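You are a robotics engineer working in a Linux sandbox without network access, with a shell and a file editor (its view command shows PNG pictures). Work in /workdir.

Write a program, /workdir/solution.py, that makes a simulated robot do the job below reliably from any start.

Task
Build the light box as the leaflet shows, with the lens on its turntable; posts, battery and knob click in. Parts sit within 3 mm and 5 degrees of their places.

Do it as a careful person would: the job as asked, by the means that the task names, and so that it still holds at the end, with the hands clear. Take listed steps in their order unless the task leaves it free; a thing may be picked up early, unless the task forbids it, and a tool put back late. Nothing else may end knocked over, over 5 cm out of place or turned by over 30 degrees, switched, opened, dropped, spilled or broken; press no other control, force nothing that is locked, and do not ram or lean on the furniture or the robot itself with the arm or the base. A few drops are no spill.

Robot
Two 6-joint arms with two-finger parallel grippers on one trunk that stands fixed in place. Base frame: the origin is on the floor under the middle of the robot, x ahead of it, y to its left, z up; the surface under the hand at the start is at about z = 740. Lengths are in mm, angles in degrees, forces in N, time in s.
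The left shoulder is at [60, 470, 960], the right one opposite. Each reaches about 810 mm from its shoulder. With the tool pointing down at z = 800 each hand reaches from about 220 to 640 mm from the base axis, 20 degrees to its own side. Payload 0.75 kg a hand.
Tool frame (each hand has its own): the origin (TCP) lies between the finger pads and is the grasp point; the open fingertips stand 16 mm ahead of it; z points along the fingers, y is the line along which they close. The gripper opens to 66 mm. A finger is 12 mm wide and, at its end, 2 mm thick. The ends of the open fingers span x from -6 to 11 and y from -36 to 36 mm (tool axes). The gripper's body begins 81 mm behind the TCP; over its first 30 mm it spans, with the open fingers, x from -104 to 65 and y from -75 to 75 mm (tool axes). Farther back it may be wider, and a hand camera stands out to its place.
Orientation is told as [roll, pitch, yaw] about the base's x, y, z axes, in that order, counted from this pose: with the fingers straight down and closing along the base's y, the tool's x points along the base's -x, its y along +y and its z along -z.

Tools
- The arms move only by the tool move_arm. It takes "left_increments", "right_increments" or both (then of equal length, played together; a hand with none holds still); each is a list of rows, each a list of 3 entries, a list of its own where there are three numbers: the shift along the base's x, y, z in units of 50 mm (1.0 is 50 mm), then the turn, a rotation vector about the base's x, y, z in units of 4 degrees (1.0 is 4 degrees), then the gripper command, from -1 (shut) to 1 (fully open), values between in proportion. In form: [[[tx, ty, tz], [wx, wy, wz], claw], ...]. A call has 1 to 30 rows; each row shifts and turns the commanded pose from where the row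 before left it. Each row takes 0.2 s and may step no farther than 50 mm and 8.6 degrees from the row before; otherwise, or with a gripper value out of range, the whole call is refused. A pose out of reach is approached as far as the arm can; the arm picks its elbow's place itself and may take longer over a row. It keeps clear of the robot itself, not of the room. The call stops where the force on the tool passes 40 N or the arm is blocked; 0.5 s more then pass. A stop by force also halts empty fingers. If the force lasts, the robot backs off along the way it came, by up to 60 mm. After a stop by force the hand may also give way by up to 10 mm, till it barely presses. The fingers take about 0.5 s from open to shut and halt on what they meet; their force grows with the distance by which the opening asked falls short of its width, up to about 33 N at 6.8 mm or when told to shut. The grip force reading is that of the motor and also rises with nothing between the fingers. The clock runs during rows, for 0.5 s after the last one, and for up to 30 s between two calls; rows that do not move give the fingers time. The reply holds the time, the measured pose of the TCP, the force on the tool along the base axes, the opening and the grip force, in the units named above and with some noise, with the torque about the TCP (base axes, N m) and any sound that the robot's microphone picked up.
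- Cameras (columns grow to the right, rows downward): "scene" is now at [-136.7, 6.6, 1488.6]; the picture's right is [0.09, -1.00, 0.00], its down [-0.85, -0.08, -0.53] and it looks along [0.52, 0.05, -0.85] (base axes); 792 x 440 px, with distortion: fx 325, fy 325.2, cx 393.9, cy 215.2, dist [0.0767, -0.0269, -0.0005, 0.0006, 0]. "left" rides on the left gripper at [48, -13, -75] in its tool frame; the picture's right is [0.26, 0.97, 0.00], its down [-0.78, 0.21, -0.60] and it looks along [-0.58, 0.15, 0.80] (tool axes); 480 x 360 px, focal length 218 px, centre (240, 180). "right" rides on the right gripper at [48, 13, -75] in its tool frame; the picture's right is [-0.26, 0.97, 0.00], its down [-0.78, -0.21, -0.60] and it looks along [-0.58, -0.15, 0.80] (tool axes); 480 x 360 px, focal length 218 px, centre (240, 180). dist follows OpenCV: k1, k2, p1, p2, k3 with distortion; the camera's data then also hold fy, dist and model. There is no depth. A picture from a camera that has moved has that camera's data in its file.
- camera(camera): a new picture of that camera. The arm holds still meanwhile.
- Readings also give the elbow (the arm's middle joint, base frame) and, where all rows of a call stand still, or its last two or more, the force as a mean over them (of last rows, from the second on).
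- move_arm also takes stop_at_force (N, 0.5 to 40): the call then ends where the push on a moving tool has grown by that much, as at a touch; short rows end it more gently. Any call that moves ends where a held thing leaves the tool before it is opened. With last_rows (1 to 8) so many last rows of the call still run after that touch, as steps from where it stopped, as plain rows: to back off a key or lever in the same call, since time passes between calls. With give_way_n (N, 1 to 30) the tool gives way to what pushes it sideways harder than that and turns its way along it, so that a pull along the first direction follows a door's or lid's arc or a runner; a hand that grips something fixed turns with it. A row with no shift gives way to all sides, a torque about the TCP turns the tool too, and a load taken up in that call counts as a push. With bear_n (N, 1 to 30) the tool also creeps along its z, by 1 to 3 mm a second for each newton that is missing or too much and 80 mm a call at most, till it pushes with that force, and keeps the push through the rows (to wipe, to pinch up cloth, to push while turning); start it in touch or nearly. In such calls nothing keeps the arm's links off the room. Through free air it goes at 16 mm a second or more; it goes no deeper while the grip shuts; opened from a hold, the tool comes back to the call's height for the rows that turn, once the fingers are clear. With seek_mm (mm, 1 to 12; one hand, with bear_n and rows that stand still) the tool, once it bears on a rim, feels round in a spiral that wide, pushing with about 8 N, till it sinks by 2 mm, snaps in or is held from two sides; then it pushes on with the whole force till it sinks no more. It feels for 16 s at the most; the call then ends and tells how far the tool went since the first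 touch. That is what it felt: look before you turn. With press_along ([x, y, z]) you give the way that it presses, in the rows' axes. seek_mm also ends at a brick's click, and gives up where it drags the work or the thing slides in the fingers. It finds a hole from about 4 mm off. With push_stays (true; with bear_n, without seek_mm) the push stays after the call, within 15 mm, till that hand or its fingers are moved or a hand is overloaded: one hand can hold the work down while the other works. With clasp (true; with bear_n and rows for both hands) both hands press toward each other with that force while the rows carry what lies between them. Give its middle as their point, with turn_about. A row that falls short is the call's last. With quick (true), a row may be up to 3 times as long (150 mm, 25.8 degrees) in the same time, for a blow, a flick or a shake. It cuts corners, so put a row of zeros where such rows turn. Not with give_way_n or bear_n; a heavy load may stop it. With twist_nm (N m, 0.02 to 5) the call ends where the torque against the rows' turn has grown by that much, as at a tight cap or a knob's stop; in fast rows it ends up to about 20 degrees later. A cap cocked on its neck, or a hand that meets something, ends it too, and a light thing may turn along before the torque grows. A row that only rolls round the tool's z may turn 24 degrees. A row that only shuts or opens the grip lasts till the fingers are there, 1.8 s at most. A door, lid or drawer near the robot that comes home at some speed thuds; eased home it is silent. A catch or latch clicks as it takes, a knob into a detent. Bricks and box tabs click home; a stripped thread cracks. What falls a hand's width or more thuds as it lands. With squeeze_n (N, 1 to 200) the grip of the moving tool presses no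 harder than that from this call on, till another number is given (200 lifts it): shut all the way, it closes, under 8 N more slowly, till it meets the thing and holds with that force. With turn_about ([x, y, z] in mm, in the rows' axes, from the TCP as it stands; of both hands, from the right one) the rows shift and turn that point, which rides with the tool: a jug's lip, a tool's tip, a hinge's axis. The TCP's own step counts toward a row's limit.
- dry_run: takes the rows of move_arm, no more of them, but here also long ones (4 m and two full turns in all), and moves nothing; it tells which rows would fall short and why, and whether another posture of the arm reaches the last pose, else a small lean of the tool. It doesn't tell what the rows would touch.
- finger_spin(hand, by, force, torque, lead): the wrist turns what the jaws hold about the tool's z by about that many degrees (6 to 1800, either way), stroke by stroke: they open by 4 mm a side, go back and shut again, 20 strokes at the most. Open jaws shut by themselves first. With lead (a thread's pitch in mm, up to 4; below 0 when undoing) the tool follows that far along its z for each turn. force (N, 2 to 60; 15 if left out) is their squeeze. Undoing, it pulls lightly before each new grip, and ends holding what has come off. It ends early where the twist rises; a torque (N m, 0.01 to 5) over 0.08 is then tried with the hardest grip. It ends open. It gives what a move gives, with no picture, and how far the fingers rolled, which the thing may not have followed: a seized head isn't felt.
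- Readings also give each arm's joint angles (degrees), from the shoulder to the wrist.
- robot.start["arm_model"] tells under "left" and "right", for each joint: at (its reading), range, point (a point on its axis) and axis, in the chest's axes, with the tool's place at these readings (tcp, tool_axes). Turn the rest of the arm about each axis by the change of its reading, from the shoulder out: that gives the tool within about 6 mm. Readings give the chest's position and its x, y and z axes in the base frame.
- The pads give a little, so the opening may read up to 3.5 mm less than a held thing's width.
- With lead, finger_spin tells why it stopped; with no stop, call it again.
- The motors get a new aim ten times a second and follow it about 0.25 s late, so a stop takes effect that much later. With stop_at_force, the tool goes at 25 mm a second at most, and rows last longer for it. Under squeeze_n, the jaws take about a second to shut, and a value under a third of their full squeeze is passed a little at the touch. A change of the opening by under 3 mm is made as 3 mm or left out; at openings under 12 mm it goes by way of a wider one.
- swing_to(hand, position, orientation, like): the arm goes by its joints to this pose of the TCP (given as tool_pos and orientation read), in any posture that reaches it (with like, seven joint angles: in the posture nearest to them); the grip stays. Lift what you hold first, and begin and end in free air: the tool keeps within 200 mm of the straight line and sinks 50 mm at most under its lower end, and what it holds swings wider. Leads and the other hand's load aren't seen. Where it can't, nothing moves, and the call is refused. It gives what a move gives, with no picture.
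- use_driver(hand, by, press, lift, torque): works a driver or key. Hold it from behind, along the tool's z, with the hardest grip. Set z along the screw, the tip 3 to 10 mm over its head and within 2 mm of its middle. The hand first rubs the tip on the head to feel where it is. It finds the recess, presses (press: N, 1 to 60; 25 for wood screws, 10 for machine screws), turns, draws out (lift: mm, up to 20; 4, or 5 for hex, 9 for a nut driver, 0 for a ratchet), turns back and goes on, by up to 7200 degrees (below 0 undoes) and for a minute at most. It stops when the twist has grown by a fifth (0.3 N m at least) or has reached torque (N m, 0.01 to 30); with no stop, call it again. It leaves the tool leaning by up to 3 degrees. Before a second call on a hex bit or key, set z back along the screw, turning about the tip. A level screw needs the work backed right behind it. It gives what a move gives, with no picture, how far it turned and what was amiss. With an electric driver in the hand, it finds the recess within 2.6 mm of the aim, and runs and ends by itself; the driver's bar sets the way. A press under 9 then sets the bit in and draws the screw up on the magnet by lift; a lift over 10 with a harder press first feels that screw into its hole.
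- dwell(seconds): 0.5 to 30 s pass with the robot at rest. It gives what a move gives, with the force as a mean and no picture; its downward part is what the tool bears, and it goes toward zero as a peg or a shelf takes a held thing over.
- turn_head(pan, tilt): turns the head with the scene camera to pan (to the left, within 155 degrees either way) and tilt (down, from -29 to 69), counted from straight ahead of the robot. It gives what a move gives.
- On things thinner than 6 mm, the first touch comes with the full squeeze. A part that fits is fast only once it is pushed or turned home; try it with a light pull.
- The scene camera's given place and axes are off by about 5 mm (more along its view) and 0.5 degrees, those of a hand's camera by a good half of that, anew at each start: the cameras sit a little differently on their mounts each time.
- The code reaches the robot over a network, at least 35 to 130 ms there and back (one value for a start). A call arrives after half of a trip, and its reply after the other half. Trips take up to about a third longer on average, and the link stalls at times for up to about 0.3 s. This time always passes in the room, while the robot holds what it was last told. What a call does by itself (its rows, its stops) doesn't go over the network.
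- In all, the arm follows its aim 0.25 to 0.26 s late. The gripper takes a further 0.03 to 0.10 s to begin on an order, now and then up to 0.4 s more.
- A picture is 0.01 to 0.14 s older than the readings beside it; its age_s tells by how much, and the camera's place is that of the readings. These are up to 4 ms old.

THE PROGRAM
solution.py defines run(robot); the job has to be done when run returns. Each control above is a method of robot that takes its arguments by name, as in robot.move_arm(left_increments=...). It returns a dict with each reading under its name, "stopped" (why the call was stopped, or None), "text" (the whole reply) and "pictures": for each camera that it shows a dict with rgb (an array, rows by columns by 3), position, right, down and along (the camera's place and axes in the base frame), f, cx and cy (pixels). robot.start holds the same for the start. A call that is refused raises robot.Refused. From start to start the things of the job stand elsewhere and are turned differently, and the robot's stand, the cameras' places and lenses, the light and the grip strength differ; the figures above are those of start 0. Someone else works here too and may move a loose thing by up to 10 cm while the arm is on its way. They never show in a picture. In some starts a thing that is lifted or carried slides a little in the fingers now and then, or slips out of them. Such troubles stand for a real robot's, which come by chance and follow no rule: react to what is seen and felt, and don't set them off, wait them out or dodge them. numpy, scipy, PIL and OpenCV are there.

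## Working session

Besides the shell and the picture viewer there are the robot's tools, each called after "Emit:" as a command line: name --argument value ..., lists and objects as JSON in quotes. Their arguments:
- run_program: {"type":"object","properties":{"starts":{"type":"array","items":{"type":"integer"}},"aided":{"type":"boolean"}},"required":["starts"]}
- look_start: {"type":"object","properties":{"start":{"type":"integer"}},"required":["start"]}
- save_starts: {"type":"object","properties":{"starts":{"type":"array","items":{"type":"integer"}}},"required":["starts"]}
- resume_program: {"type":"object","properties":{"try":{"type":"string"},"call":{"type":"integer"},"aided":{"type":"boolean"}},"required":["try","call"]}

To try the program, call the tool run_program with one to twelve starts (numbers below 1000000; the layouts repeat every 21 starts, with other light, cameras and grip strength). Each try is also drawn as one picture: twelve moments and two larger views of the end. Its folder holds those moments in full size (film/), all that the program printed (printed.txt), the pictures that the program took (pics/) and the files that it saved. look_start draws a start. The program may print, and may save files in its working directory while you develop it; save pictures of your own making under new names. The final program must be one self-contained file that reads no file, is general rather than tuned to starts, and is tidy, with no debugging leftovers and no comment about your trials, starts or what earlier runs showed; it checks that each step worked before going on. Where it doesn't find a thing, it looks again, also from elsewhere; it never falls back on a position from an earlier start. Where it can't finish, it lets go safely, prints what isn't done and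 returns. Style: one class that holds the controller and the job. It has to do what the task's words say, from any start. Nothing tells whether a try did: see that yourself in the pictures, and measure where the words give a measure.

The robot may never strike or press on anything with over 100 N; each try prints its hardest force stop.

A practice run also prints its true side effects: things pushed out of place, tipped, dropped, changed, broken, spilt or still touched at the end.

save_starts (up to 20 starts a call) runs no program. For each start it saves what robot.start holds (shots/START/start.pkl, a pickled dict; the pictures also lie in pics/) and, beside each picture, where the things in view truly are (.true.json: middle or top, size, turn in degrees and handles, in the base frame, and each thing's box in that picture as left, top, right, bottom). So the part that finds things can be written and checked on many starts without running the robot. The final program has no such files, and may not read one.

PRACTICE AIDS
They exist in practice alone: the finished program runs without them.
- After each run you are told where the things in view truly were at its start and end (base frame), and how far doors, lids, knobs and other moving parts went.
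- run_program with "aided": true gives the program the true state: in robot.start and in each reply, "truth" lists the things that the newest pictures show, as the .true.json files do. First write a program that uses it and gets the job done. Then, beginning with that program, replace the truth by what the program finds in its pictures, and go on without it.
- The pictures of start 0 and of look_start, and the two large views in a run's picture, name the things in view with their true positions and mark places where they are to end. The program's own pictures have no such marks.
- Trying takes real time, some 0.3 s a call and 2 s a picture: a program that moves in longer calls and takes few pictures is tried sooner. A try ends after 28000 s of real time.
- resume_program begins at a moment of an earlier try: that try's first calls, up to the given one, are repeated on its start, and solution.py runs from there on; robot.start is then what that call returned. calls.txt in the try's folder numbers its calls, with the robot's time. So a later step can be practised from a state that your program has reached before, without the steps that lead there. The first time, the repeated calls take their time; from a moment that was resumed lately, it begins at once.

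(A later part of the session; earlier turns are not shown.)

Emit:
run_program --starts '[156,177,148,149,151,153,154,160,161,163,165,166]' --aided true

```text
start 156: the program ran to its end; ended at 1624 s after 942 calls; force stops 0; side effects: none; picture: runs/027_start156/film.png
truly, at the start (base frame, mm): backdrop panel middle [550.0, 135.0, 819.0], turned 0.0 degrees; diffuser panel middle [550.0, 195.0, 819.0], turned 0.0 degrees; diffuser panel middle [550.0, 255.0, 819.0], turned 0.0 degrees; turntable middle [313.0, -208.0, 756.0], turned -89.0 degrees; red ringed lens middle [385.0, -350.0, 771.0], turned 0.0 degrees; top rail middle [550.0, -270.0, 759.0], turned -90.0 degrees; light bar middle [550.0, -375.0, 754.0], turned 0.0 degrees; top rail middle [550.0, -320.0, 759.0], turned -90.0 degrees; light bar middle [486.0, -480.0, 754.0], turned -33.0 degrees; grooved post middle [385.0, 100.0, 833.0], turned -90.0 degrees; grooved post middle [385.0, 160.0, 833.0], turned -90.0 degrees; grooved post middle [385.0, 220.0, 833.0], turned -90.0 degrees; grooved post middle [385.0, 280.0, 833.0], turned -90.0 degrees; lamp battery middle [567.0, 90.0, 761.0], turned 178.0 degrees; dimmer knob middle [669.0, 191.0, 757.0], turned 117.0 degrees; light box deck middle [490.0, -87.0, 764.0], turned -90.0 degrees
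truly, at the end (base frame, mm): backdrop panel middle [550.0, -69.0, 838.0], turned -96.0 degrees; diffuser panel middle [468.0, 35.0, 838.0], turned -7.0 degrees; diffuser panel middle [444.0, -153.0, 838.0], turned 174.0 degrees; turntable middle [455.0, -59.0, 782.0], turned 141.0 degrees; red ringed lens middle [457.0, -59.0, 817.0], turned 23.0 degrees; top rail middle [445.0, -154.0, 922.0], turned -97.0 degrees; light bar middle [506.0, -64.0, 929.0], turned 84.0 degrees; top rail middle [467.0, 36.0, 922.0], turned -97.0 degrees; light bar middle [407.0, -53.0, 929.0], turned 84.0 degrees; grooved post middle [539.0, -164.0, 838.0], turned 173.0 degrees; grooved post middle [561.0, 24.0, 838.0], turned 173.0 degrees; grooved post middle [373.0, 46.0, 838.0], turned 173.0 degrees; grooved post middle [351.0, -142.0, 838.0], turned -97.0 degrees; lamp battery middle [477.0, -195.0, 788.0], turned -97.0 degrees; dimmer knob middle [428.0, -191.0, 779.0], turned 176.0 degrees; blue plug middle [599.0, 410.0, 746.0], turned -90.0 degrees

start 177: the program ran to its end; ended at 1679 s after 955 calls; force stops 0; side effects: none; picture: runs/027_start177/film.png
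truly, at the start (base frame, mm): backdrop panel middle [550.0, 135.0, 819.0], turned 0.0 degrees; diffuser panel middle [550.0, 195.0, 819.0], turned 0.0 degrees; diffuser panel middle [550.0, 255.0, 819.0], turned 0.0 degrees; turntable middle [313.0, -208.0, 756.0], turned -89.0 degrees; red ringed lens middle [385.0, -350.0, 771.0], turned 0.0 degrees; top rail middle [550.0, -270.0, 759.0], turned -90.0 degrees; light bar middle [550.0, -375.0, 754.0], turned 0.0 degrees; top rail middle [550.0, -320.0, 759.0], turned -90.0 degrees; light bar middle [486.0, -480.0, 754.0], turned -33.0 degrees; grooved post middle [385.0, 100.0, 833.0], turned -90.0 degrees; grooved post middle [385.0, 160.0, 833.0], turned -90.0 degrees; grooved post middle [385.0, 220.0, 833.0], turned -90.0 degrees; grooved post middle [385.0, 280.0, 833.0], turned -90.0 degrees; lamp battery middle [567.0, 90.0, 761.0], turned 178.0 degrees; dimmer knob middle [669.0, 191.0, 757.0], turned 117.0 degrees; light box deck middle [490.0, -88.0, 764.0], turned -90.0 degrees
truly, at the end (base frame, mm): backdrop panel middle [562.0, -72.0, 838.0], turned -99.0 degrees; diffuser panel middle [453.0, -151.0, 838.0], turned 171.0 degrees; diffuser panel middle [482.0, 37.0, 838.0], turned -9.0 degrees; turntable middle [467.0, -57.0, 782.0], turned 138.0 degrees; red ringed lens middle [467.0, -57.0, 817.0], turned 21.0 degrees; top rail middle [482.0, 37.0, 922.0], turned -99.0 degrees; light bar middle [419.0, -48.0, 929.0], turned 82.0 degrees; top rail middle [453.0, -151.0, 922.0], turned -99.0 degrees; light bar middle [518.0, -64.0, 929.0], turned -99.0 degrees; grooved post middle [547.0, -166.0, 838.0], turned 171.0 degrees; grooved post middle [576.0, 22.0, 838.0], turned 172.0 degrees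; grooved post middle [389.0, 51.0, 838.0], turned 171.0 degrees; grooved post middle [359.0, -137.0, 838.0], turned -99.0 degrees; lamp battery middle [484.0, -195.0, 788.0], turned -99.0 degrees; dimmer knob middle [435.0, -188.0, 779.0], turned 175.0 degrees; blue plug middle [600.0, 410.0, 746.0], turned -90.0 degrees

start 148: the program ran to its end; ended at 1104 s after 663 calls; force stops 0; side effects: none; picture: runs/027_start148/film.png
truly, at the start (base frame, mm): backdrop panel middle [550.0, 185.0, 819.0], turned 0.0 degrees; diffuser panel middle [550.0, 245.0, 819.0], turned 0.0 degrees; diffuser panel middle [550.0, 305.0, 819.0], turned 0.0 degrees; turntable middle [313.0, -122.0, 756.0], turned -176.0 degrees; red ringed lens middle [355.0, -346.0, 771.0], turned -68.0 degrees; top rail middle [550.0, -220.0, 759.0], turned -90.0 degrees; light bar middle [550.0, -325.0, 754.0], turned 0.0 degrees; top rail middle [550.0, -270.0, 759.0], turned -90.0 degrees; light bar middle [529.0, -430.0, 752.0], turned 13.0 degrees; grooved post middle [385.0, 150.0, 833.0], turned -90.0 degrees; grooved post middle [385.0, 210.0, 833.0], turned -90.0 degrees; grooved post middle [385.0, 270.0, 833.0], turned -90.0 degrees; grooved post middle [385.0, 330.0, 833.0], turned -90.0 degrees; lamp battery middle [671.0, -165.0, 761.0], turned 55.0 degrees; dimmer knob middle [613.0, 149.0, 757.0], turned 41.0 degrees; light box deck middle [490.0, -38.0, 764.0], turned -90.0 degrees
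truly, at the end (base frame, mm): backdrop panel middle [552.0, -16.0, 838.0], turned -90.0 degrees; diffuser panel middle [455.0, 78.0, 838.0], turned 1.0 degrees; diffuser panel middle [457.0, -111.0, 838.0], turned -179.0 degrees; turntable middle [456.0, -16.0, 782.0], turned 79.0 degrees; red ringed lens middle [456.0, -15.0, 817.0], turned -53.0 degrees; top rail middle [456.0, 79.0, 922.0], turned -89.0 degrees; light bar middle [406.0, -15.0, 929.0], turned 91.0 degrees; top rail middle [457.0, -111.0, 922.0], turned -90.0 degrees; light bar middle [505.0, -16.0, 929.0], turned -89.0 degrees; grooved post middle [553.0, -110.0, 838.0], turned 180.0 degrees; grooved post middle [551.0, 80.0, 838.0], turned -179.0 degrees; grooved post middle [363.0, -112.0, 838.0], turned 91.0 degrees; grooved post middle [361.0, 78.0, 838.0], turned 180.0 degrees; lamp battery middle [495.0, -149.0, 788.0], turned -89.0 degrees; dimmer knob middle [446.0, -150.0, 779.0], turned -56.0 degrees; white plug middle [600.0, -480.0, 745.0], turned -90.0 degrees

start 149: the program ran to its end; ended at 1787 s after 990 calls; force stops 0; side effects: none; picture: runs/027_start149/film.png
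truly, at the start (base frame, mm): backdrop panel middle [550.0, 135.0, 819.0], turned 0.0 degrees; diffuser panel middle [550.0, 195.0, 819.0], turned 0.0 degrees; diffuser panel middle [550.0, 255.0, 819.0], turned 0.0 degrees; turntable middle [320.0, -270.0, 757.0], turned -148.0 degrees; red ringed lens middle [365.0, -383.0, 771.0], turned -2.0 degrees; top rail middle [550.0, -270.0, 759.0], turned -90.0 degrees; light bar middle [564.0, -389.0, 754.0], turned 179.0 degrees; top rail middle [550.0, -320.0, 759.0], turned -90.0 degrees; light bar middle [550.0, -430.0, 754.0], turned 0.0 degrees; grooved post middle [385.0, 100.0, 833.0], turned -90.0 degrees; grooved post middle [385.0, 160.0, 833.0], turned -90.0 degrees; grooved post middle [385.0, 220.0, 833.0], turned -90.0 degrees; grooved post middle [385.0, 280.0, 833.0], turned -90.0 degrees; lamp battery middle [644.0, -47.0, 761.0], turned -18.0 degrees; dimmer knob middle [645.0, 48.0, 757.0], turned -162.0 degrees; light box deck middle [490.0, -87.0, 764.0], turned -90.0 degrees
truly, at the end (base frame, mm): backdrop panel middle [553.0, -70.0, 838.0], turned -99.0 degrees; diffuser panel middle [475.0, 38.0, 838.0], turned -9.0 degrees; diffuser panel middle [444.0, -149.0, 838.0], turned 171.0 degrees; turntable middle [459.0, -54.0, 782.0], turned 124.0 degrees; red ringed lens middle [458.0, -54.0, 817.0], turned 20.0 degrees; top rail middle [475.0, 38.0, 922.0], turned -100.0 degrees; light bar middle [410.0, -47.0, 929.0], turned -100.0 degrees; top rail middle [445.0, -148.0, 922.0], turned -100.0 degrees; light bar middle [510.0, -64.0, 929.0], turned 80.0 degrees; grooved post middle [538.0, -164.0, 838.0], turned 170.0 degrees; grooved post middle [569.0, 23.0, 838.0], turned 172.0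 degrees; grooved post middle [381.0, 54.0, 838.0], turned 170.0 degrees; grooved post middle [350.0, -133.0, 838.0], turned -98.0 degrees; lamp battery middle [474.0, -192.0, 788.0], turned -99.0 degrees; dimmer knob middle [426.0, -185.0, 779.0], turned -126.0 degrees; blue plug middle [599.0, 410.0, 746.0], turned -90.0 degrees

start 151: the program ran to its end; ended at 1329 s after 754 calls; force stops 0; side effects: none; picture: runs/027_start151/film.png
truly, at the start (base frame, mm): backdrop panel middle [550.0, 235.0, 819.0], turned 0.0 degrees; diffuser panel middle [550.0, 295.0, 819.0], turned 0.0 degrees; diffuser panel middle [550.0, 355.0, 819.0], turned 0.0 degrees; turntable middle [315.0, -114.0, 756.0], turned 103.0 degrees; red ringed lens middle [396.0, -350.0, 771.0], turned 37.0 degrees; top rail middle [550.0, -170.0, 759.0], turned -90.0 degrees; light bar middle [522.0, -276.0, 754.0], turned 179.0 degrees; top rail middle [556.0, -207.0, 759.0], turned 93.0 degrees; light bar middle [610.0, -354.0, 754.0], turned -177.0 degrees; grooved post middle [385.0, 200.0, 833.0], turned -90.0 degrees; grooved post middle [385.0, 260.0, 833.0], turned -90.0 degrees; grooved post middle [385.0, 320.0, 833.0], turned -90.0 degrees; grooved post middle [385.0, 380.0, 833.0], turned -90.0 degrees; lamp battery middle [641.0, 35.0, 761.0], turned -170.0 degrees; light box deck middle [490.0, 12.0, 764.0], turned -90.0 degrees; light box work board middle [510.0, 35.0, 759.0], turned -90.0 degrees
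truly, at the end (base frame, mm): backdrop panel middle [553.0, 39.0, 838.0], turned -89.0 degrees; diffuser panel middle [458.0, 133.0, 838.0], turned 1.0 degrees; diffuser panel middle [460.0, -57.0, 838.0], turned -179.0 degrees; turntable middle [458.0, 39.0, 782.0], turned 132.0 degrees; red ringed lens middle [459.0, 38.0, 817.0], turned 10.0 degrees; top rail middle [456.0, 134.0, 922.0], turned 91.0 degrees; light bar middle [507.0, 39.0, 929.0], turned -89.0 degrees; top rail middle [460.0, -56.0, 922.0], turned 91.0 degrees; light bar middle [408.0, 38.0, 929.0], turned -89.0 degrees; grooved post middle [554.0, -55.0, 838.0], turned -91.0 degrees; grooved post middle [552.0, 135.0, 838.0], turned -179.0 degrees; grooved post middle [364.0, -58.0, 838.0], turned -179.0 degrees; grooved post middle [362.0, 132.0, 838.0], turned -180.0 degrees; lamp battery middle [497.0, -94.0, 788.0], turned -89.0 degrees; dimmer knob middle [448.0, -96.0, 779.0], turned 4.0 degrees; white plug middle [600.0, -430.0, 745.0], turned -90.0 degrees

start 153: the program ran to its end; ended at 1001 s after 596 calls; force stops 0; side effects: none; picture: runs/027_start153/film.png
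truly, at the start (base frame, mm): backdrop panel middle [550.0, 85.0, 819.0], turned 0.0 degrees; diffuser panel middle [550.0, 145.0, 819.0], turned 0.0 degrees; diffuser panel middle [550.0, 205.0, 819.0], turned 0.0 degrees; turntable middle [324.0, -345.0, 758.0], turned -148.0 degrees; red ringed lens middle [358.0, -426.0, 771.0], turned 2.0 degrees; top rail middle [550.0, -320.0, 759.0], turned -90.0 degrees; light bar middle [599.0, -434.0, 754.0], turned -3.0 degrees; top rail middle [550.0, -370.0, 759.0], turned -90.0 degrees; light bar middle [550.0, -480.0, 754.0], turned 0.0 degrees; grooved post middle [385.0, 50.0, 833.0], turned -90.0 degrees; grooved post middle [385.0, 110.0, 833.0], turned -90.0 degrees; grooved post middle [385.0, 170.0, 833.0], turned -90.0 degrees; grooved post middle [385.0, 230.0, 833.0], turned -90.0 degrees; lamp battery middle [554.0, 35.0, 761.0], turned 82.0 degrees; dimmer knob middle [674.0, -80.0, 757.0], turned 26.0 degrees; light box deck middle [490.0, -138.0, 764.0], turned -90.0 degrees
truly, at the end (base frame, mm): backdrop panel middle [545.0, -104.0, 838.0], turned -86.0 degrees; diffuser panel middle [459.0, -205.0, 838.0], turned -176.0 degrees; diffuser panel middle [444.0, -16.0, 838.0], turned 4.0 degrees; turntable middle [451.0, -111.0, 782.0], turned 149.0 degrees; red ringed lens middle [451.0, -110.0, 817.0], turned 37.0 degrees; top rail middle [443.0, -16.0, 922.0], turned -86.0 degrees; light bar middle [401.0, -112.0, 929.0], turned 94.0 degrees; top rail middle [457.0, -206.0, 922.0], turned -86.0 degrees; light bar middle [501.0, -107.0, 929.0], turned 94.0 degrees; grooved post middle [553.0, -199.0, 838.0], turned -177.0 degrees; grooved post middle [539.0, -9.0, 838.0], turned -177.0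 degrees; grooved post middle [363.0, -213.0, 838.0], turned -86.0 degrees; grooved post middle [349.0, -23.0, 838.0], turned -176.0 degrees; red plug middle [600.0, 400.0, 746.0], turned -90.0 degrees; blue plug middle [600.0, 360.0, 746.0], turned -90.0 degrees

start 154: the program ran to its end; ended at 1337 s after 782 calls; force stops 0; side effects: none; picture: runs/027_start154/film.png
truly, at the start (base frame, mm): backdrop panel middle [600.0, 185.0, 819.0], turned 0.0 degrees; diffuser panel middle [600.0, 245.0, 819.0], turned 0.0 degrees; diffuser panel middle [600.0, 305.0, 819.0], turned 0.0 degrees; turntable middle [403.0, -263.0, 760.0], turned 62.0 degrees; red ringed lens middle [410.0, -361.0, 771.0], turned 75.0 degrees; top rail middle [600.0, -220.0, 759.0], turned -90.0 degrees; light bar middle [600.0, -325.0, 754.0], turned 0.0 degrees; top rail middle [616.0, -270.0, 759.0], turned 99.0 degrees; light bar middle [600.0, -380.0, 754.0], turned 0.0 degrees; grooved post middle [435.0, 150.0, 833.0], turned -90.0 degrees; grooved post middle [435.0, 210.0, 833.0], turned -90.0 degrees; grooved post middle [435.0, 270.0, 833.0], turned -90.0 degrees; grooved post middle [435.0, 330.0, 833.0], turned -90.0 degrees; lamp battery middle [694.0, -160.0, 761.0], turned 137.0 degrees; dimmer knob middle [704.0, 151.0, 757.0], turned -156.0 degrees; light box deck middle [540.0, -38.0, 764.0], turned -90.0 degrees
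truly, at the end (base frame, mm): backdrop panel middle [597.0, -6.0, 838.0], turned -99.0 degrees; diffuser panel middle [518.0, 101.0, 838.0], turned -8.0 degrees; diffuser panel middle [488.0, -86.0, 838.0], turned 172.0 degrees; turntable middle [503.0, 7.0, 782.0], turned 3.0 degrees; red ringed lens middle [503.0, 9.0, 817.0], turned 140.0 degrees; top rail middle [517.0, 101.0, 922.0], turned -98.0 degrees; light bar middle [553.0, 1.0, 929.0], turned 81.0 degrees; top rail middle [488.0, -87.0, 922.0], turned 81.0 degrees; light bar middle [454.0, 16.0, 929.0], turned 81.0 degrees; grooved post middle [583.0, -101.0, 838.0], turned -99.0 degrees; grooved post middle [423.0, 115.0, 838.0], turned 171.0 degrees; grooved post middle [395.0, -73.0, 838.0], turned -99.0 degrees; grooved post middle [611.0, 87.0, 838.0], turned -8.0 degrees; lamp battery middle [520.0, -130.0, 788.0], turned -99.0 degrees; dimmer knob middle [471.0, -124.0, 779.0], turned -142.0 degrees

start 160: the program ran to its end; ended at 1370 s after 775 calls; force stops 0; side effects: none; picture: runs/027_start160/film.png
truly, at the start (base frame, mm): backdrop panel middle [550.0, 135.0, 819.0], turned 0.0 degrees; diffuser panel middle [550.0, 195.0, 819.0], turned 0.0 degrees; diffuser panel middle [550.0, 255.0, 819.0], turned 0.0 degrees; turntable middle [321.0, -216.0, 757.0], turned -98.0 degrees; red ringed lens middle [385.0, -365.0, 771.0], turned -90.0 degrees; top rail middle [550.0, -270.0, 759.0], turned -90.0 degrees; light bar middle [550.0, -375.0, 754.0], turned 0.0 degrees; top rail middle [550.0, -320.0, 759.0], turned -90.0 degrees; light bar middle [411.0, -461.0, 754.0], turned 7.0 degrees; grooved post middle [385.0, 100.0, 833.0], turned -90.0 degrees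; grooved post middle [385.0, 160.0, 833.0], turned -90.0 degrees; grooved post middle [385.0, 220.0, 833.0], turned -90.0 degrees; grooved post middle [385.0, 280.0, 833.0], turned -90.0 degrees; lamp battery middle [654.0, 37.0, 761.0], turned -87.0 degrees; dimmer knob middle [560.0, 89.0, 757.0], turned -167.0 degrees; light box deck middle [490.0, -88.0, 764.0], turned -90.0 degrees
truly, at the end (base frame, mm): backdrop panel middle [568.0, -51.0, 838.0], turned -93.0 degrees; diffuser panel middle [470.0, -142.0, 838.0], turned 177.0 degrees; diffuser panel middle [478.0, 46.0, 838.0], turned -3.0 degrees; turntable middle [473.0, -48.0, 782.0], turned 104.0 degrees; red ringed lens middle [475.0, -48.0, 817.0], turned -62.0 degrees; top rail middle [479.0, 48.0, 922.0], turned -92.0 degrees; light bar middle [523.0, -48.0, 929.0], turned -93.0 degrees; top rail middle [469.0, -142.0, 922.0], turned -93.0 degrees; light bar middle [425.0, -45.0, 929.0], turned 87.0 degrees; grooved post middle [564.0, -147.0, 838.0], turned 178.0 degrees; grooved post middle [573.0, 43.0, 838.0], turned 178.0 degrees; grooved post middle [383.0, 52.0, 838.0], turned 177.0 degrees; grooved post middle [374.0, -138.0, 838.0], turned -93.0 degrees; lamp battery middle [505.0, -182.0, 788.0], turned -93.0 degrees; dimmer knob middle [456.0, -181.0, 779.0], turned -114.0 degrees; blue plug middle [600.0, 410.0, 746.0], turned -90.0 degrees

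start 161: the program ran to its end; ended at 1426 s after 800 calls; force stops 0; side effects: none; picture: runs/027_start161/film.png
truly, at the start (base frame, mm): backdrop panel middle [600.0, 185.0, 819.0], turned 0.0 degrees; diffuser panel middle [600.0, 245.0, 819.0], turned 0.0 degrees; diffuser panel middle [600.0, 305.0, 819.0], turned 0.0 degrees; turntable middle [364.0, -23.0, 756.0], turned 64.0 degrees; red ringed lens middle [435.0, -315.0, 771.0], turned -90.0 degrees; top rail middle [600.0, -220.0, 759.0], turned -90.0 degrees; light bar middle [600.0, -325.0, 754.0], turned 0.0 degrees; top rail middle [627.0, -278.0, 759.0], turned -84.0 degrees; light bar middle [600.0, -380.0, 754.0], turned 0.0 degrees; grooved post middle [435.0, 150.0, 833.0], turned -90.0 degrees; grooved post middle [435.0, 210.0, 833.0], turned -90.0 degrees; grooved post middle [435.0, 270.0, 833.0], turned -90.0 degrees; grooved post middle [435.0, 330.0, 833.0], turned -90.0 degrees; lamp battery middle [690.0, 90.0, 761.0], turned 173.0 degrees; dimmer knob middle [623.0, 122.0, 757.0], turned -112.0 degrees; light box deck middle [540.0, -38.0, 764.0], turned -90.0 degrees
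truly, at the end (base frame, mm): backdrop panel middle [599.0, -5.0, 838.0], turned -98.0 degrees; diffuser panel middle [519.0, 101.0, 838.0], turned -8.0 degrees; diffuser panel middle [491.0, -86.0, 838.0], turned 172.0 degrees; turntable middle [505.0, 7.0, 782.0], turned 96.0 degrees; red ringed lens middle [505.0, 9.0, 817.0], turned -23.0 degrees; top rail middle [491.0, -86.0, 922.0], turned -98.0 degrees; light bar middle [556.0, 2.0, 929.0], turned 81.0 degrees; top rail middle [519.0, 102.0, 922.0], turned -98.0 degrees; light bar middle [456.0, 16.0, 929.0], turned 81.0 degrees; grooved post middle [586.0, -100.0, 838.0], turned -99.0 degrees; grooved post middle [424.0, 114.0, 838.0], turned 172.0 degrees; grooved post middle [397.0, -74.0, 838.0], turned -98.0 degrees; grooved post middle [612.0, 88.0, 838.0], turned -8.0 degrees; lamp battery middle [523.0, -130.0, 788.0], turned -98.0 degrees; dimmer knob middle [474.0, -124.0, 779.0], turned -120.0 degrees

start 163: the program ran to its end; ended at 1538 s after 862 calls; force stops 0; side effects: none; picture: runs/027_start163/film.png
truly, at the start (base frame, mm): backdrop panel middle [600.0, 185.0, 819.0], turned 0.0 degrees; diffuser panel middle [600.0, 245.0, 819.0], turned 0.0 degrees; diffuser panel middle [600.0, 305.0, 819.0], turned 0.0 degrees; turntable middle [362.0, -71.0, 756.0], turned -167.0 degrees; red ringed lens middle [417.0, -325.0, 771.0], turned 118.0 degrees; top rail middle [600.0, -220.0, 759.0], turned -90.0 degrees; light bar middle [600.0, -325.0, 754.0], turned 0.0 degrees; top rail middle [600.0, -270.0, 759.0], turned -90.0 degrees; light bar middle [642.0, -402.0, 754.0], turned -23.0 degrees; grooved post middle [435.0, 150.0, 833.0], turned -90.0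 degrees; grooved post middle [435.0, 210.0, 833.0], turned -90.0 degrees; grooved post middle [435.0, 270.0, 833.0], turned -90.0 degrees; grooved post middle [435.0, 330.0, 833.0], turned -90.0 degrees; lamp battery middle [697.0, -132.0, 761.0], turned 90.0 degrees; dimmer knob middle [687.0, 92.0, 757.0], turned -148.0 degrees; light box deck middle [540.0, -38.0, 764.0], turned -90.0 degrees
truly, at the end (base frame, mm): backdrop panel middle [603.0, -5.0, 838.0], turned -98.0 degrees; diffuser panel middle [523.0, 101.0, 838.0], turned -8.0 degrees; diffuser panel middle [496.0, -87.0, 838.0], turned 172.0 degrees; turntable middle [509.0, 7.0, 782.0], turned -135.0 degrees; red ringed lens middle [511.0, 9.0, 817.0], turned 169.0 degrees; top rail middle [496.0, -86.0, 922.0], turned -98.0 degrees; light bar middle [560.0, 3.0, 929.0], turned 81.0 degrees; top rail middle [523.0, 102.0, 922.0], turned -98.0 degrees; light bar middle [461.0, 15.0, 929.0], turned 82.0 degrees; grooved post middle [590.0, -100.0, 838.0], turned -8.0 degrees; grooved post middle [428.0, 114.0, 838.0], turned -8.0 degrees; grooved post middle [402.0, -74.0, 838.0], turned -98.0 degrees; grooved post middle [616.0, 88.0, 838.0], turned -9.0 degrees; lamp battery middle [528.0, -130.0, 788.0], turned -98.0 degrees; dimmer knob middle [479.0, -124.0, 779.0], turned 167.0 degrees

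start 165: the program ran to its end; ended at 1231 s after 735 calls; force stops 0; side effects: none; picture: runs/027_start165/film.png
truly, at the start (base frame, mm): backdrop panel middle [500.0, 185.0, 819.0], turned 0.0 degrees; diffuser panel middle [500.0, 245.0, 819.0], turned 0.0 degrees; diffuser panel middle [500.0, 305.0, 819.0], turned 0.0 degrees; turntable middle [287.0, -282.0, 760.0], turned -45.0 degrees; red ringed lens middle [331.0, -386.0, 771.0], turned 41.0 degrees; top rail middle [500.0, -220.0, 759.0], turned -90.0 degrees; light bar middle [500.0, -325.0, 754.0], turned 0.0 degrees; top rail middle [500.0, -270.0, 759.0], turned -90.0 degrees; light bar middle [551.0, -376.0, 754.0], turned -2.0 degrees; grooved post middle [335.0, 150.0, 833.0], turned -90.0 degrees; grooved post middle [335.0, 210.0, 833.0], turned -90.0 degrees; grooved post middle [335.0, 270.0, 833.0], turned -90.0 degrees; grooved post middle [335.0, 330.0, 833.0], turned -90.0 degrees; lamp battery middle [605.0, 126.0, 761.0], turned -107.0 degrees; dimmer knob middle [580.0, -21.0, 757.0], turned 165.0 degrees; light box deck middle [440.0, -37.0, 764.0], turned -90.0 degrees
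truly, at the end (base frame, mm): backdrop panel middle [536.0, -15.0, 838.0], turned -90.0 degrees; diffuser panel middle [440.0, 82.0, 838.0], turned 0.0 degrees; diffuser panel middle [440.0, -109.0, 838.0], turned 180.0 degrees; turntable middle [440.0, -13.0, 782.0], turned 29.0 degrees; red ringed lens middle [441.0, -13.0, 817.0], turned 116.0 degrees; top rail middle [442.0, 82.0, 922.0], turned -90.0 degrees; light bar middle [493.0, -13.0, 929.0], turned -90.0 degrees; top rail middle [440.0, -109.0, 922.0], turned -91.0 degrees; light bar middle [391.0, -13.0, 929.0], turned 89.0 degrees; grooved post middle [534.0, -109.0, 838.0], turned 179.0 degrees; grooved post middle [536.0, 81.0, 838.0], turned -180.0 degrees; grooved post middle [344.0, -108.0, 838.0], turned 90.0 degrees; grooved post middle [346.0, 82.0, 838.0], turned 179.0 degrees; lamp battery middle [476.0, -147.0, 788.0], turned -91.0 degrees; dimmer knob middle [427.0, -147.0, 779.0], turned 118.0 degrees; blue plug middle [549.0, 460.0, 746.0], turned -90.0 degrees

start 166: the program ran to its end; ended at 1532 s after 898 calls; force stops 0; side effects: none; picture: runs/027_start166/film.png
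truly, at the start (base frame, mm): backdrop panel middle [600.0, 135.0, 819.0], turned 0.0 degrees; diffuser panel middle [600.0, 195.0, 819.0], turned 0.0 degrees; diffuser panel middle [600.0, 255.0, 819.0], turned 0.0 degrees; turntable middle [368.0, -324.0, 757.0], turned 86.0 degrees; red ringed lens middle [449.0, -460.0, 771.0], turned -1.0 degrees; top rail middle [600.0, -270.0, 759.0], turned -90.0 degrees; light bar middle [600.0, -375.0, 754.0], turned 0.0 degrees; top rail middle [600.0, -320.0, 759.0], turned -90.0 degrees; light bar middle [600.0, -430.0, 754.0], turned 0.0 degrees; grooved post middle [435.0, 100.0, 833.0], turned -90.0 degrees; grooved post middle [435.0, 160.0, 833.0], turned -90.0 degrees; grooved post middle [435.0, 220.0, 833.0], turned -90.0 degrees; grooved post middle [435.0, 280.0, 833.0], turned -90.0 degrees; lamp battery middle [703.0, -212.0, 761.0], turned 156.0 degrees; light box deck middle [540.0, -88.0, 764.0], turned -90.0 degrees; light box work board middle [560.0, -65.0, 759.0], turned -90.0 degrees
truly, at the end (base frame, mm): backdrop panel middle [603.0, -66.0, 838.0], turned -101.0 degrees; diffuser panel middle [528.0, 45.0, 838.0], turned -11.0 degrees; diffuser panel middle [492.0, -141.0, 838.0], turned 169.0 degrees; turntable middle [509.0, -48.0, 782.0], turned -108.0 degrees; red ringed lens middle [510.0, -47.0, 817.0], turned 30.0 degrees; top rail middle [491.0, -141.0, 922.0], turned -101.0 degrees; light bar middle [560.0, -56.0, 929.0], turned 79.0 degrees; top rail middle [528.0, 46.0, 922.0], turned -101.0 degrees; light bar middle [460.0, -36.0, 929.0], turned 79.0 degrees; grooved post middle [585.0, -160.0, 838.0], turned 169.0 degrees; grooved post middle [434.0, 63.0, 838.0], turned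 168.0 degrees; grooved post middle [398.0, -124.0, 838.0], turned -100.0 degrees; grooved post middle [620.0, 27.0, 838.0], turned -11.0 degrees; lamp battery middle [521.0, -186.0, 788.0], turned -101.0 degrees; dimmer knob middle [472.0, -178.0, 779.0], turned -147.0 degrees
```

```bash
cd /workdir; for s in 156 177 148 149 151 153 154 160 161 163 165 166; do echo "--- $s: $(tail -1 runs/027_start$s/printed.txt | cut -c1-150)"; grep -h '##' runs/027_start$s/out.txt | cut -c1-130; done; ls dev
```

```text
--- 156: 
 676  1206   ## TROUBLE the rail is not where it was
 688  1224   ## TROUBLE the fingers met something on their way to the rail
 724  1276   ## TROUBLE the rail is not where it was
 730  1285   ## TROUBLE the rail is not where it was
 831  1414   ## TROUBLE the light bar is not where it was
--- 177: 
 954  1673   ## TROUBLE the deck does not slide back
--- 148: 
 481   817   ## TROUBLE the diffuser did not come up
--- 149: 
 227   402   ## TROUBLE the knob is out of reach
--- 151: 
 431   785   ## TROUBLE the left arm was stopped: stopped in row 4 (left hand): the held thing left the tool; the commanded pose i
 547   997   ## TROUBLE the diffuser did not come up
 645  1163   ## TROUBLE the rail is not where it was
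--- 153: 
 486   836   ## TROUBLE the rail has slipped out
--- 154: 
 576  1023   ## TROUBLE the rail is not where it was
--- 160: 
--- 161: 
 263   511   ## TROUBLE the battery has slipped out
 685  1216   ## TROUBLE the right arm was stopped: stopped in row 6 (right hand): the held thing left the tool; the commanded pose
--- 163: 
--- 165: 
--- 166: 
all.sh
an1.py
an2.py
an3.py
an4.py
an5.py
an6.py
an7.py
b1.py
base.py
cmp.py
core0.py
cr1.py
cr2.py
cr3.py
cr4.py
cr5.py
cr6.py
cr7.py
crop.py
crop2.py
crop3.py
det.py
devlog.py
dump.py
dv.py
e1.py
e2.py
e3.py
e4.py
ed.py
eng.py
find.py
lay.py
m1.py
m2.py
m3.py
m4.py
m5.py
mock.py
model.py
mv.py
only.py
ortho.py
ovs.py
plan1.py
plan2.py
plan3.py
plan4.py
pregrasp.py
r1.py
r2.py
reg.py
sim.py
t1.py
t2.py
t3.py
t4.py
t5.py
t6.py
x1.py
x2.py
x3.py
```

```bash
cd /workdir; for s in 156 177 148 149 151 153 154 160 161 163 165 166; do echo "--- $s: $(grep -h 'built\|Not done' runs/027_start$s/printed.txt | tail -1| cut -c1-150)"; done; tail -5 runs/027_start165/out.txt; cat dev/devlog.py | sed -n 1,200p | cut -c1-220 | grep -n "END\|truth" | head -20
```

```text
--- 156: 
--- 177: 
--- 148: 
--- 149: 
--- 151: 
--- 153: 
--- 154: 
--- 160: 
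--- 161: 
--- 163: 
--- 165: 
--- 166: 
 733  1220  > return_deck
 733  1220  way right PARK 2
 734  1226  way left PARK 2
The light box is built.
 735  1231  END
18:    def __init__(s, r, n=0): s.r, s.n, s.start, s.t, s.truth, s.Refused = r, n, r.start, 0, None, r.Refused
22:            if name == 'camera': s.truth = out.get('truth')
54:            if s.robot.truth and body.name in TRUE_NAMES:
55:                c = put(s.world(body), [body.kind.middle])[0]; T = [x for x in s.robot.truth if x['name'] == TRUE_NAMES[body.name]]
56:                D = [x for x in s.robot.truth if x['name'] == 'light box deck']
104:        T = part.T; super().turn_battery(view, part); log('battery turn', fm(untwist(inv(T) @ part.T)[3:], 0), 'top yaw %.0f' % (np.arctan2(part.T[1, 2], part.T[0, 2]) / RAD), [x['yaw'] for x in s.robot.truth or [] if 'b
155:    log('END'); open('st/end_%03d.pkl' % SPY.n, 'wb').write(dump_state(b))
```

View /workdir/runs/027_start165/film.png

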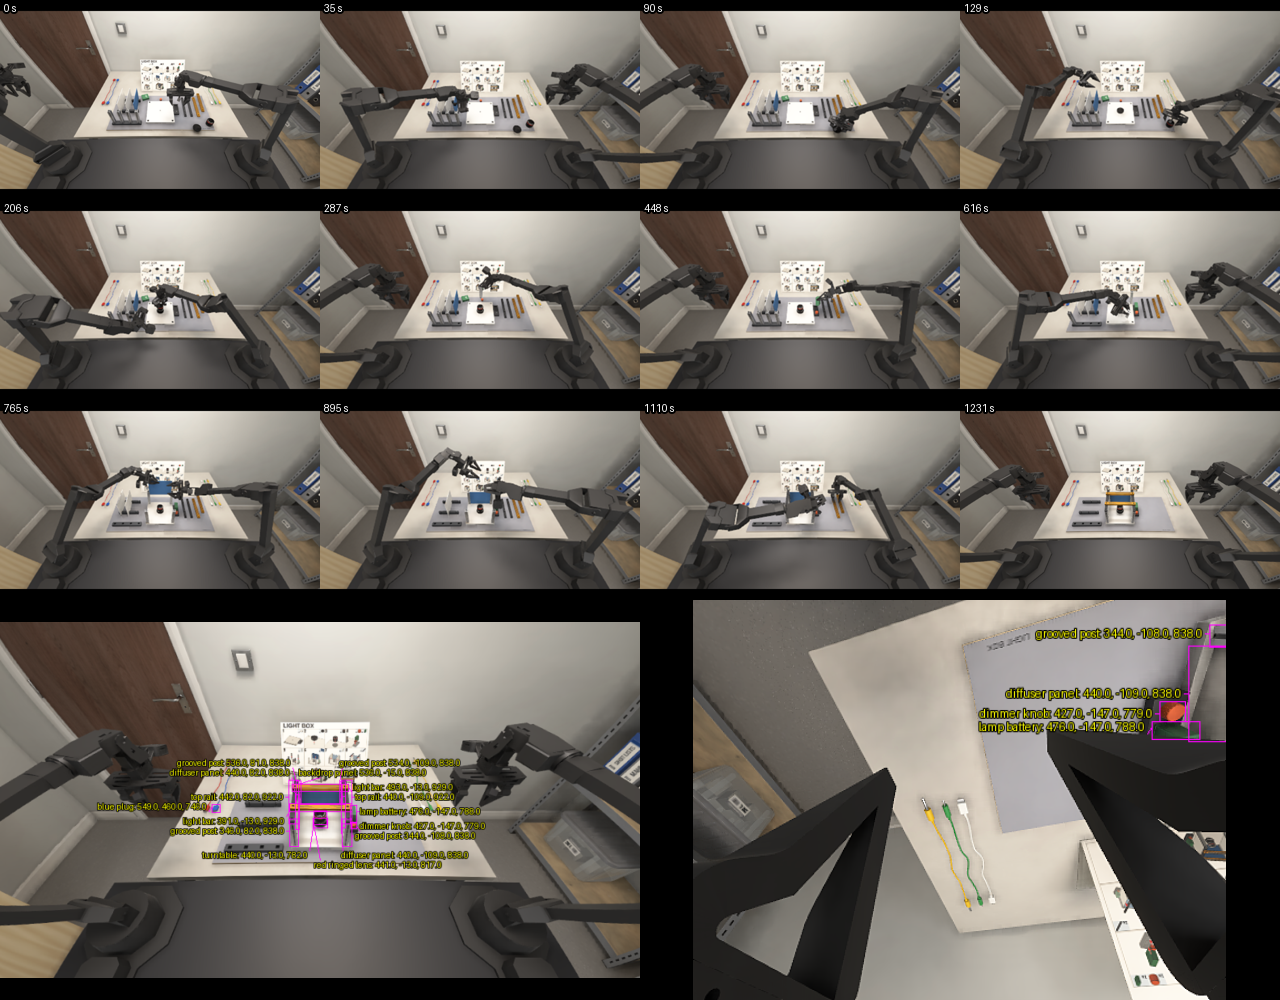

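```bash
cd /workdir; for s in 156 177 148 149 151 153 154 160 161 163 165 166; do echo "--- $s: $(grep -h 'is built\|Not done' runs/027_start$s/out.txt | tail -1| cut -c1-150)"; done; cat shots/0/pics/*scene.true.json | head -c 900; echo; sed -n 45,75p dev/devlog.py | cut -c1-260; grep -n "" runs/027_start165/out.txt | tail -32 | cut -c1-170; ls runs/027_start165/film runs/027_start165/pics | tail -8
```

```text
--- 156: The light box is built.
--- 177: The light box is built.
--- 148: The light box is built.
--- 149: The light box is built.
--- 151: The light box is built.
--- 153: The light box is built.
--- 154: The light box is built.
--- 160: The light box is built.
--- 161: The light box is built.
--- 163: The light box is built.
--- 165: The light box is built.
--- 166: The light box is built.
{"time_s": 0.0, "things": [{"name": "backdrop panel", "centre": [500.0, 185.0, 819.0], "size": [178.0, 3.0, 137.0], "yaw": 0.0, "tilt": 0, "foot_top_z": [751.0, 888.0], "box": [340, 94, 357, 165]}, {"name": "diffuser panel", "centre": [500.0, 245.0, 819.0], "size": [178.0, 3.0, 137.0], "yaw": 0.0, "tilt": 0, "foot_top_z": [751.0, 888.0], "box": [315, 98, 338, 160]}, {"name": "diffuser panel", "centre": [500.0, 305.0, 819.0], "size": [178.0, 3.0, 137.0], "yaw": 0.0, "tilt": 0, "foot_top_z": [751.0, 888.0], "box": [291, 91, 318, 169]}, {"name": "turntable", "centre": [316.0, -245.0, 760.0], "size": [58.0, 58.0, 24.0], "yaw": -123.0, "tilt": 0, "foot_top_z": [748.0, 772.0], "box": [496, 205, 522, 227]}, {"name": "red ringed lens", "centre": [316.0, -373.0, 771.0], "size": [49.0, 49.0, 46.0], "yaw": -4.0, "tilt": 0, "foot_top_z": [748.0, 794.0], "box": [548, 205, 578, 231]}, {"name": "top ra
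    def match(s, view, body, T, cov):
        m = super().match(view, body, T, cov); m.T, m.prior = T, cov; MATCHES.append(m); return m
    def fit(s, view, body, *a):
        MATCHES.clear(); met = super().fit(view, body, *a); m = next((m for m in MATCHES if m.met == met), MATCHES[0])
        if m.met:
            e = s.edges_in_view(view, body, m.T @ twist(m.step)); chi = m.step @ np.linalg.solve(m.prior, m.step)
            view.dots.append((project(view, put(m.T @ twist(m.step), e[:, :3])), (0, 255, 0) if met else (0, 0, 255)))
            if OUT: cv2.imwrite('ov/%03d.jpg' % view.n, overlay(view))
            t = ''
            if s.robot.truth and body.name in TRUE_NAMES:
                c = put(s.world(body), [body.kind.middle])[0]; T = [x for x in s.robot.truth if x['name'] == TRUE_NAMES[body.name]]
                D = [x for x in s.robot.truth if x['name'] == 'light box deck']
                if D: s.bias = put(inv(s.deck.T), [[0, 0, 0]])[0] * 0; s.true_deck = frame(D[0]['centre']) @ spin(Z, D[0]["yaw"] + 90) @ shift(0, 22.5, 6)
                if T and hasattr(s, 'true_deck'):
                    c = put(s.true_deck @ inv(s.deck.T), [c])[0] - [0, 0, 6.75 * (body.kind is TURNTABLE)]
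                    x = min(T, key=lambda x: norm(x['centre'] - c)); t = 'err' + fm(c - x['centre']) + ' t%s' % x.get('tilt')
            log('fit', view.camera.name, body.name, 'n%d met%.2f%s%s chi%.0f' % (len(e), m.met, '' if met else ' REJECT', ' BOLD(%.2f)' % MATCHES[0].met if m is not MATCHES[0] else '', chi), fm(m.step), 'sd' + fm(np.sqrt(np.diag(m.cov)), 2), t)
        elif body is not s.deck: log('fit', view.camera.name, body.name, 'UNSEEN')
        return met
    def send(s, arm, orders):
        before = arm.order, arm.read; out = super().send(arm, orders)
        if OUT: pickle.dump((s.robot.n, s.robot.t, arm.side, before, np.array(orders), arm.read, s.robot.reply[arm.name + '_contact_force'], arm.load and arm.load.name, sys._getframe(1).f_code.co_name, sys._getframe(2).f_code.co_name), open('moves.pkl', 'ab'))
        return out
    def steer(s, arm, T, heading, points, trust=0.):
        out = super().steer(arm, T, heading, points, trust)
        log("steer", arm.name, "err", fm(put(s.world(arm.tool), points) - put(T, points)), 'F', fm(s.robot.reply[arm.name + '_contact_force'], 0), s.where(arm)); return out
    def shove(s, arm, way, force):
        T = s.world(arm.tool); out = super().shove(arm, way, force)
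        log('shove', fm(way), 'gone', fm((s.world(arm.tool) - T)[:3, 3]), 'F', fm(s.robot.reply[arm.name + '_contact_force'], 0), 'deck', fm(untwist(inv(s.board.T) @ s.deck.T))); return out
    def push(s, arm, part, plan):
        def pose(): f = s.footing(part)[0]; return fm([f[0, 3], f[1, 3], (np.arctan2(f[1, 0], f[0, 0]) / RAD + 90) % 180 - 90], 0)
1051: 726  1203  fit right deck n14 met1.00 chi0 [0.1 -0.0 0.0 -0.0 -0.0 -0.0] sd[0.27 1.02 0.58 0.15 0.10 0.16] 
1052: 726  1203  fit right light bar n52 met0.98 chi4 [-1.0 0.5 0.8 -0.1 0.2 -0.0] sd[0.56 0.18 0.41 0.67 0.18 0.10] err[-0.3 -0.4 -0.6] t0
1053: 726  1203  MEASURED light bar [0.7 -0.1 0.6] sure True clicked False
1054: 726  1203  > review
1055: 726  1203   way right [66 32 55 -33 89 -48] 2
1056: 728  1208   gap right 66.0 -> 66.0
1057: 729  1208   fit right deck n22 met0.95 chi1 [-0.8 -0.0 -0.1 -0.0 0.1 -0.1] sd[0.21 1.12 0.69 0.15 0.12 0.11] 
1058: 729  1208   fit right turntable n12 met0.64 chi0 [-0.2 -0.4 0.1 0.0 0.0 -0.0] sd[0.90 0.49 1.17 0.57 0.58 1.07] err[0.8 -1.2 -0.1] t0
1059: 729  1208   fit right lens n76 met0.80 chi0 [0.0 -0.8 0.0 0.1 0.0 0.0] sd[0.58 0.46 1.01 0.53 0.52 0.52] err[-0.5 0.0 -0.2] t0
1060: 729  1208   fit right rail n87 met0.77 chi2 [1.3 -0.2 -0.1 0.1 -0.1 0.1] sd[0.13 0.17 0.64 0.63 0.36 0.11] err[1.1 -0.0 -6.2] t0
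1061: 729  1208   fit right rail n64 met0.91 chi1 [0.6 0.5 0.0 0.1 -0.0 0.0] sd[0.24 0.76 0.88 0.61 0.40 0.35] err[-0.6 0.6 -6.1] t0
1062: 729  1208   fit right light bar n56 met0.90 chi2 [0.1 -1.3 0.9 -0.3 -0.1 0.1] sd[0.34 0.75 0.82 0.66 0.44 0.39] err[0.4 0.1 -0.7] t0
1063: 729  1208   fit right light bar n112 met0.87 chi1 [-0.2 1.2 -0.1 0.2 0.1 0.1] sd[0.25 0.17 0.47 0.56 0.38 0.12] err[0.8 -0.2 -0.7] t0
1064: 729  1208   way left [35 17 88 45 60 7] 2
1065: 731  1214   fit left deck n48 met0.92 chi0 [-0.3 0.1 -0.0 0.0 0.0 0.0] sd[0.16 0.22 0.73 0.13 0.13 0.11] 
1066: 731  1214   fit left turntable UNSEEN
1067: 731  1214   fit left lens n73 met0.84 chi0 [-0.0 0.0 -0.2 0.0 -0.0 -0.0] sd[0.44 0.49 0.61 0.47 0.50 0.52] err[-0.6 -0.0 -0.4] t0
1068: 731  1214   fit left rail n98 met0.89 chi1 [-0.2 -0.1 0.5 -0.1 0.1 -0.1] sd[0.14 0.38 0.25 0.55 0.15 0.14] err[0.9 -0.2 -5.8] t0
1069: 731  1214   fit left rail n88 met0.77 chi1 [-0.5 -0.1 0.4 0.0 -0.1 0.1] sd[0.10 0.14 0.28 0.52 0.17 0.08] err[-1.0 0.4 -5.8] t0
1070: 731  1214   fit left light bar n125 met0.94 chi1 [0.3 0.0 0.1 -0.5 0.3 -0.1] sd[0.26 0.50 0.49 0.54 0.21 0.21] err[0.3 0.2 -0.7] t0
1071: 731  1214   fit left light bar n134 met0.86 chi5 [0.2 -0.4 0.3 0.1 -0.2 -0.1] sd[0.14 0.11 0.23 0.43 0.11 0.05] err[0.4 -0.4 -0.3] t0
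1072: 731  1214   way left [30 32 85 85 49 69] 2
1073: 733  1220   fit left deck n34 met1.00 chi0 [0.0 -0.3 0.0 -0.0 0.0 0.0] sd[1.00 0.13 0.72 0.13 0.15 0.11] 
1074: 733  1220   fit left light bar n86 met0.78 chi1 [0.9 -1.9 0.2 0.0 0.0 0.2] sd[0.13 0.22 0.65 0.92 0.36 0.09] err[-1.4 0.3 -0.4] t0
1075: 733  1220  > empty_hands
1076: 733  1220   > recover
1077: 733  1220   > put_back
1078: 733  1220  > return_deck
1079: 733  1220  way right PARK 2
1080: 734  1226  way left PARK 2
1081:The light box is built.
1082: 735  1231  END
784_right.json
784_right.png
787_right.json
787_right.png
789_left.json
789_left.png
791_left.json
791_left.png
```

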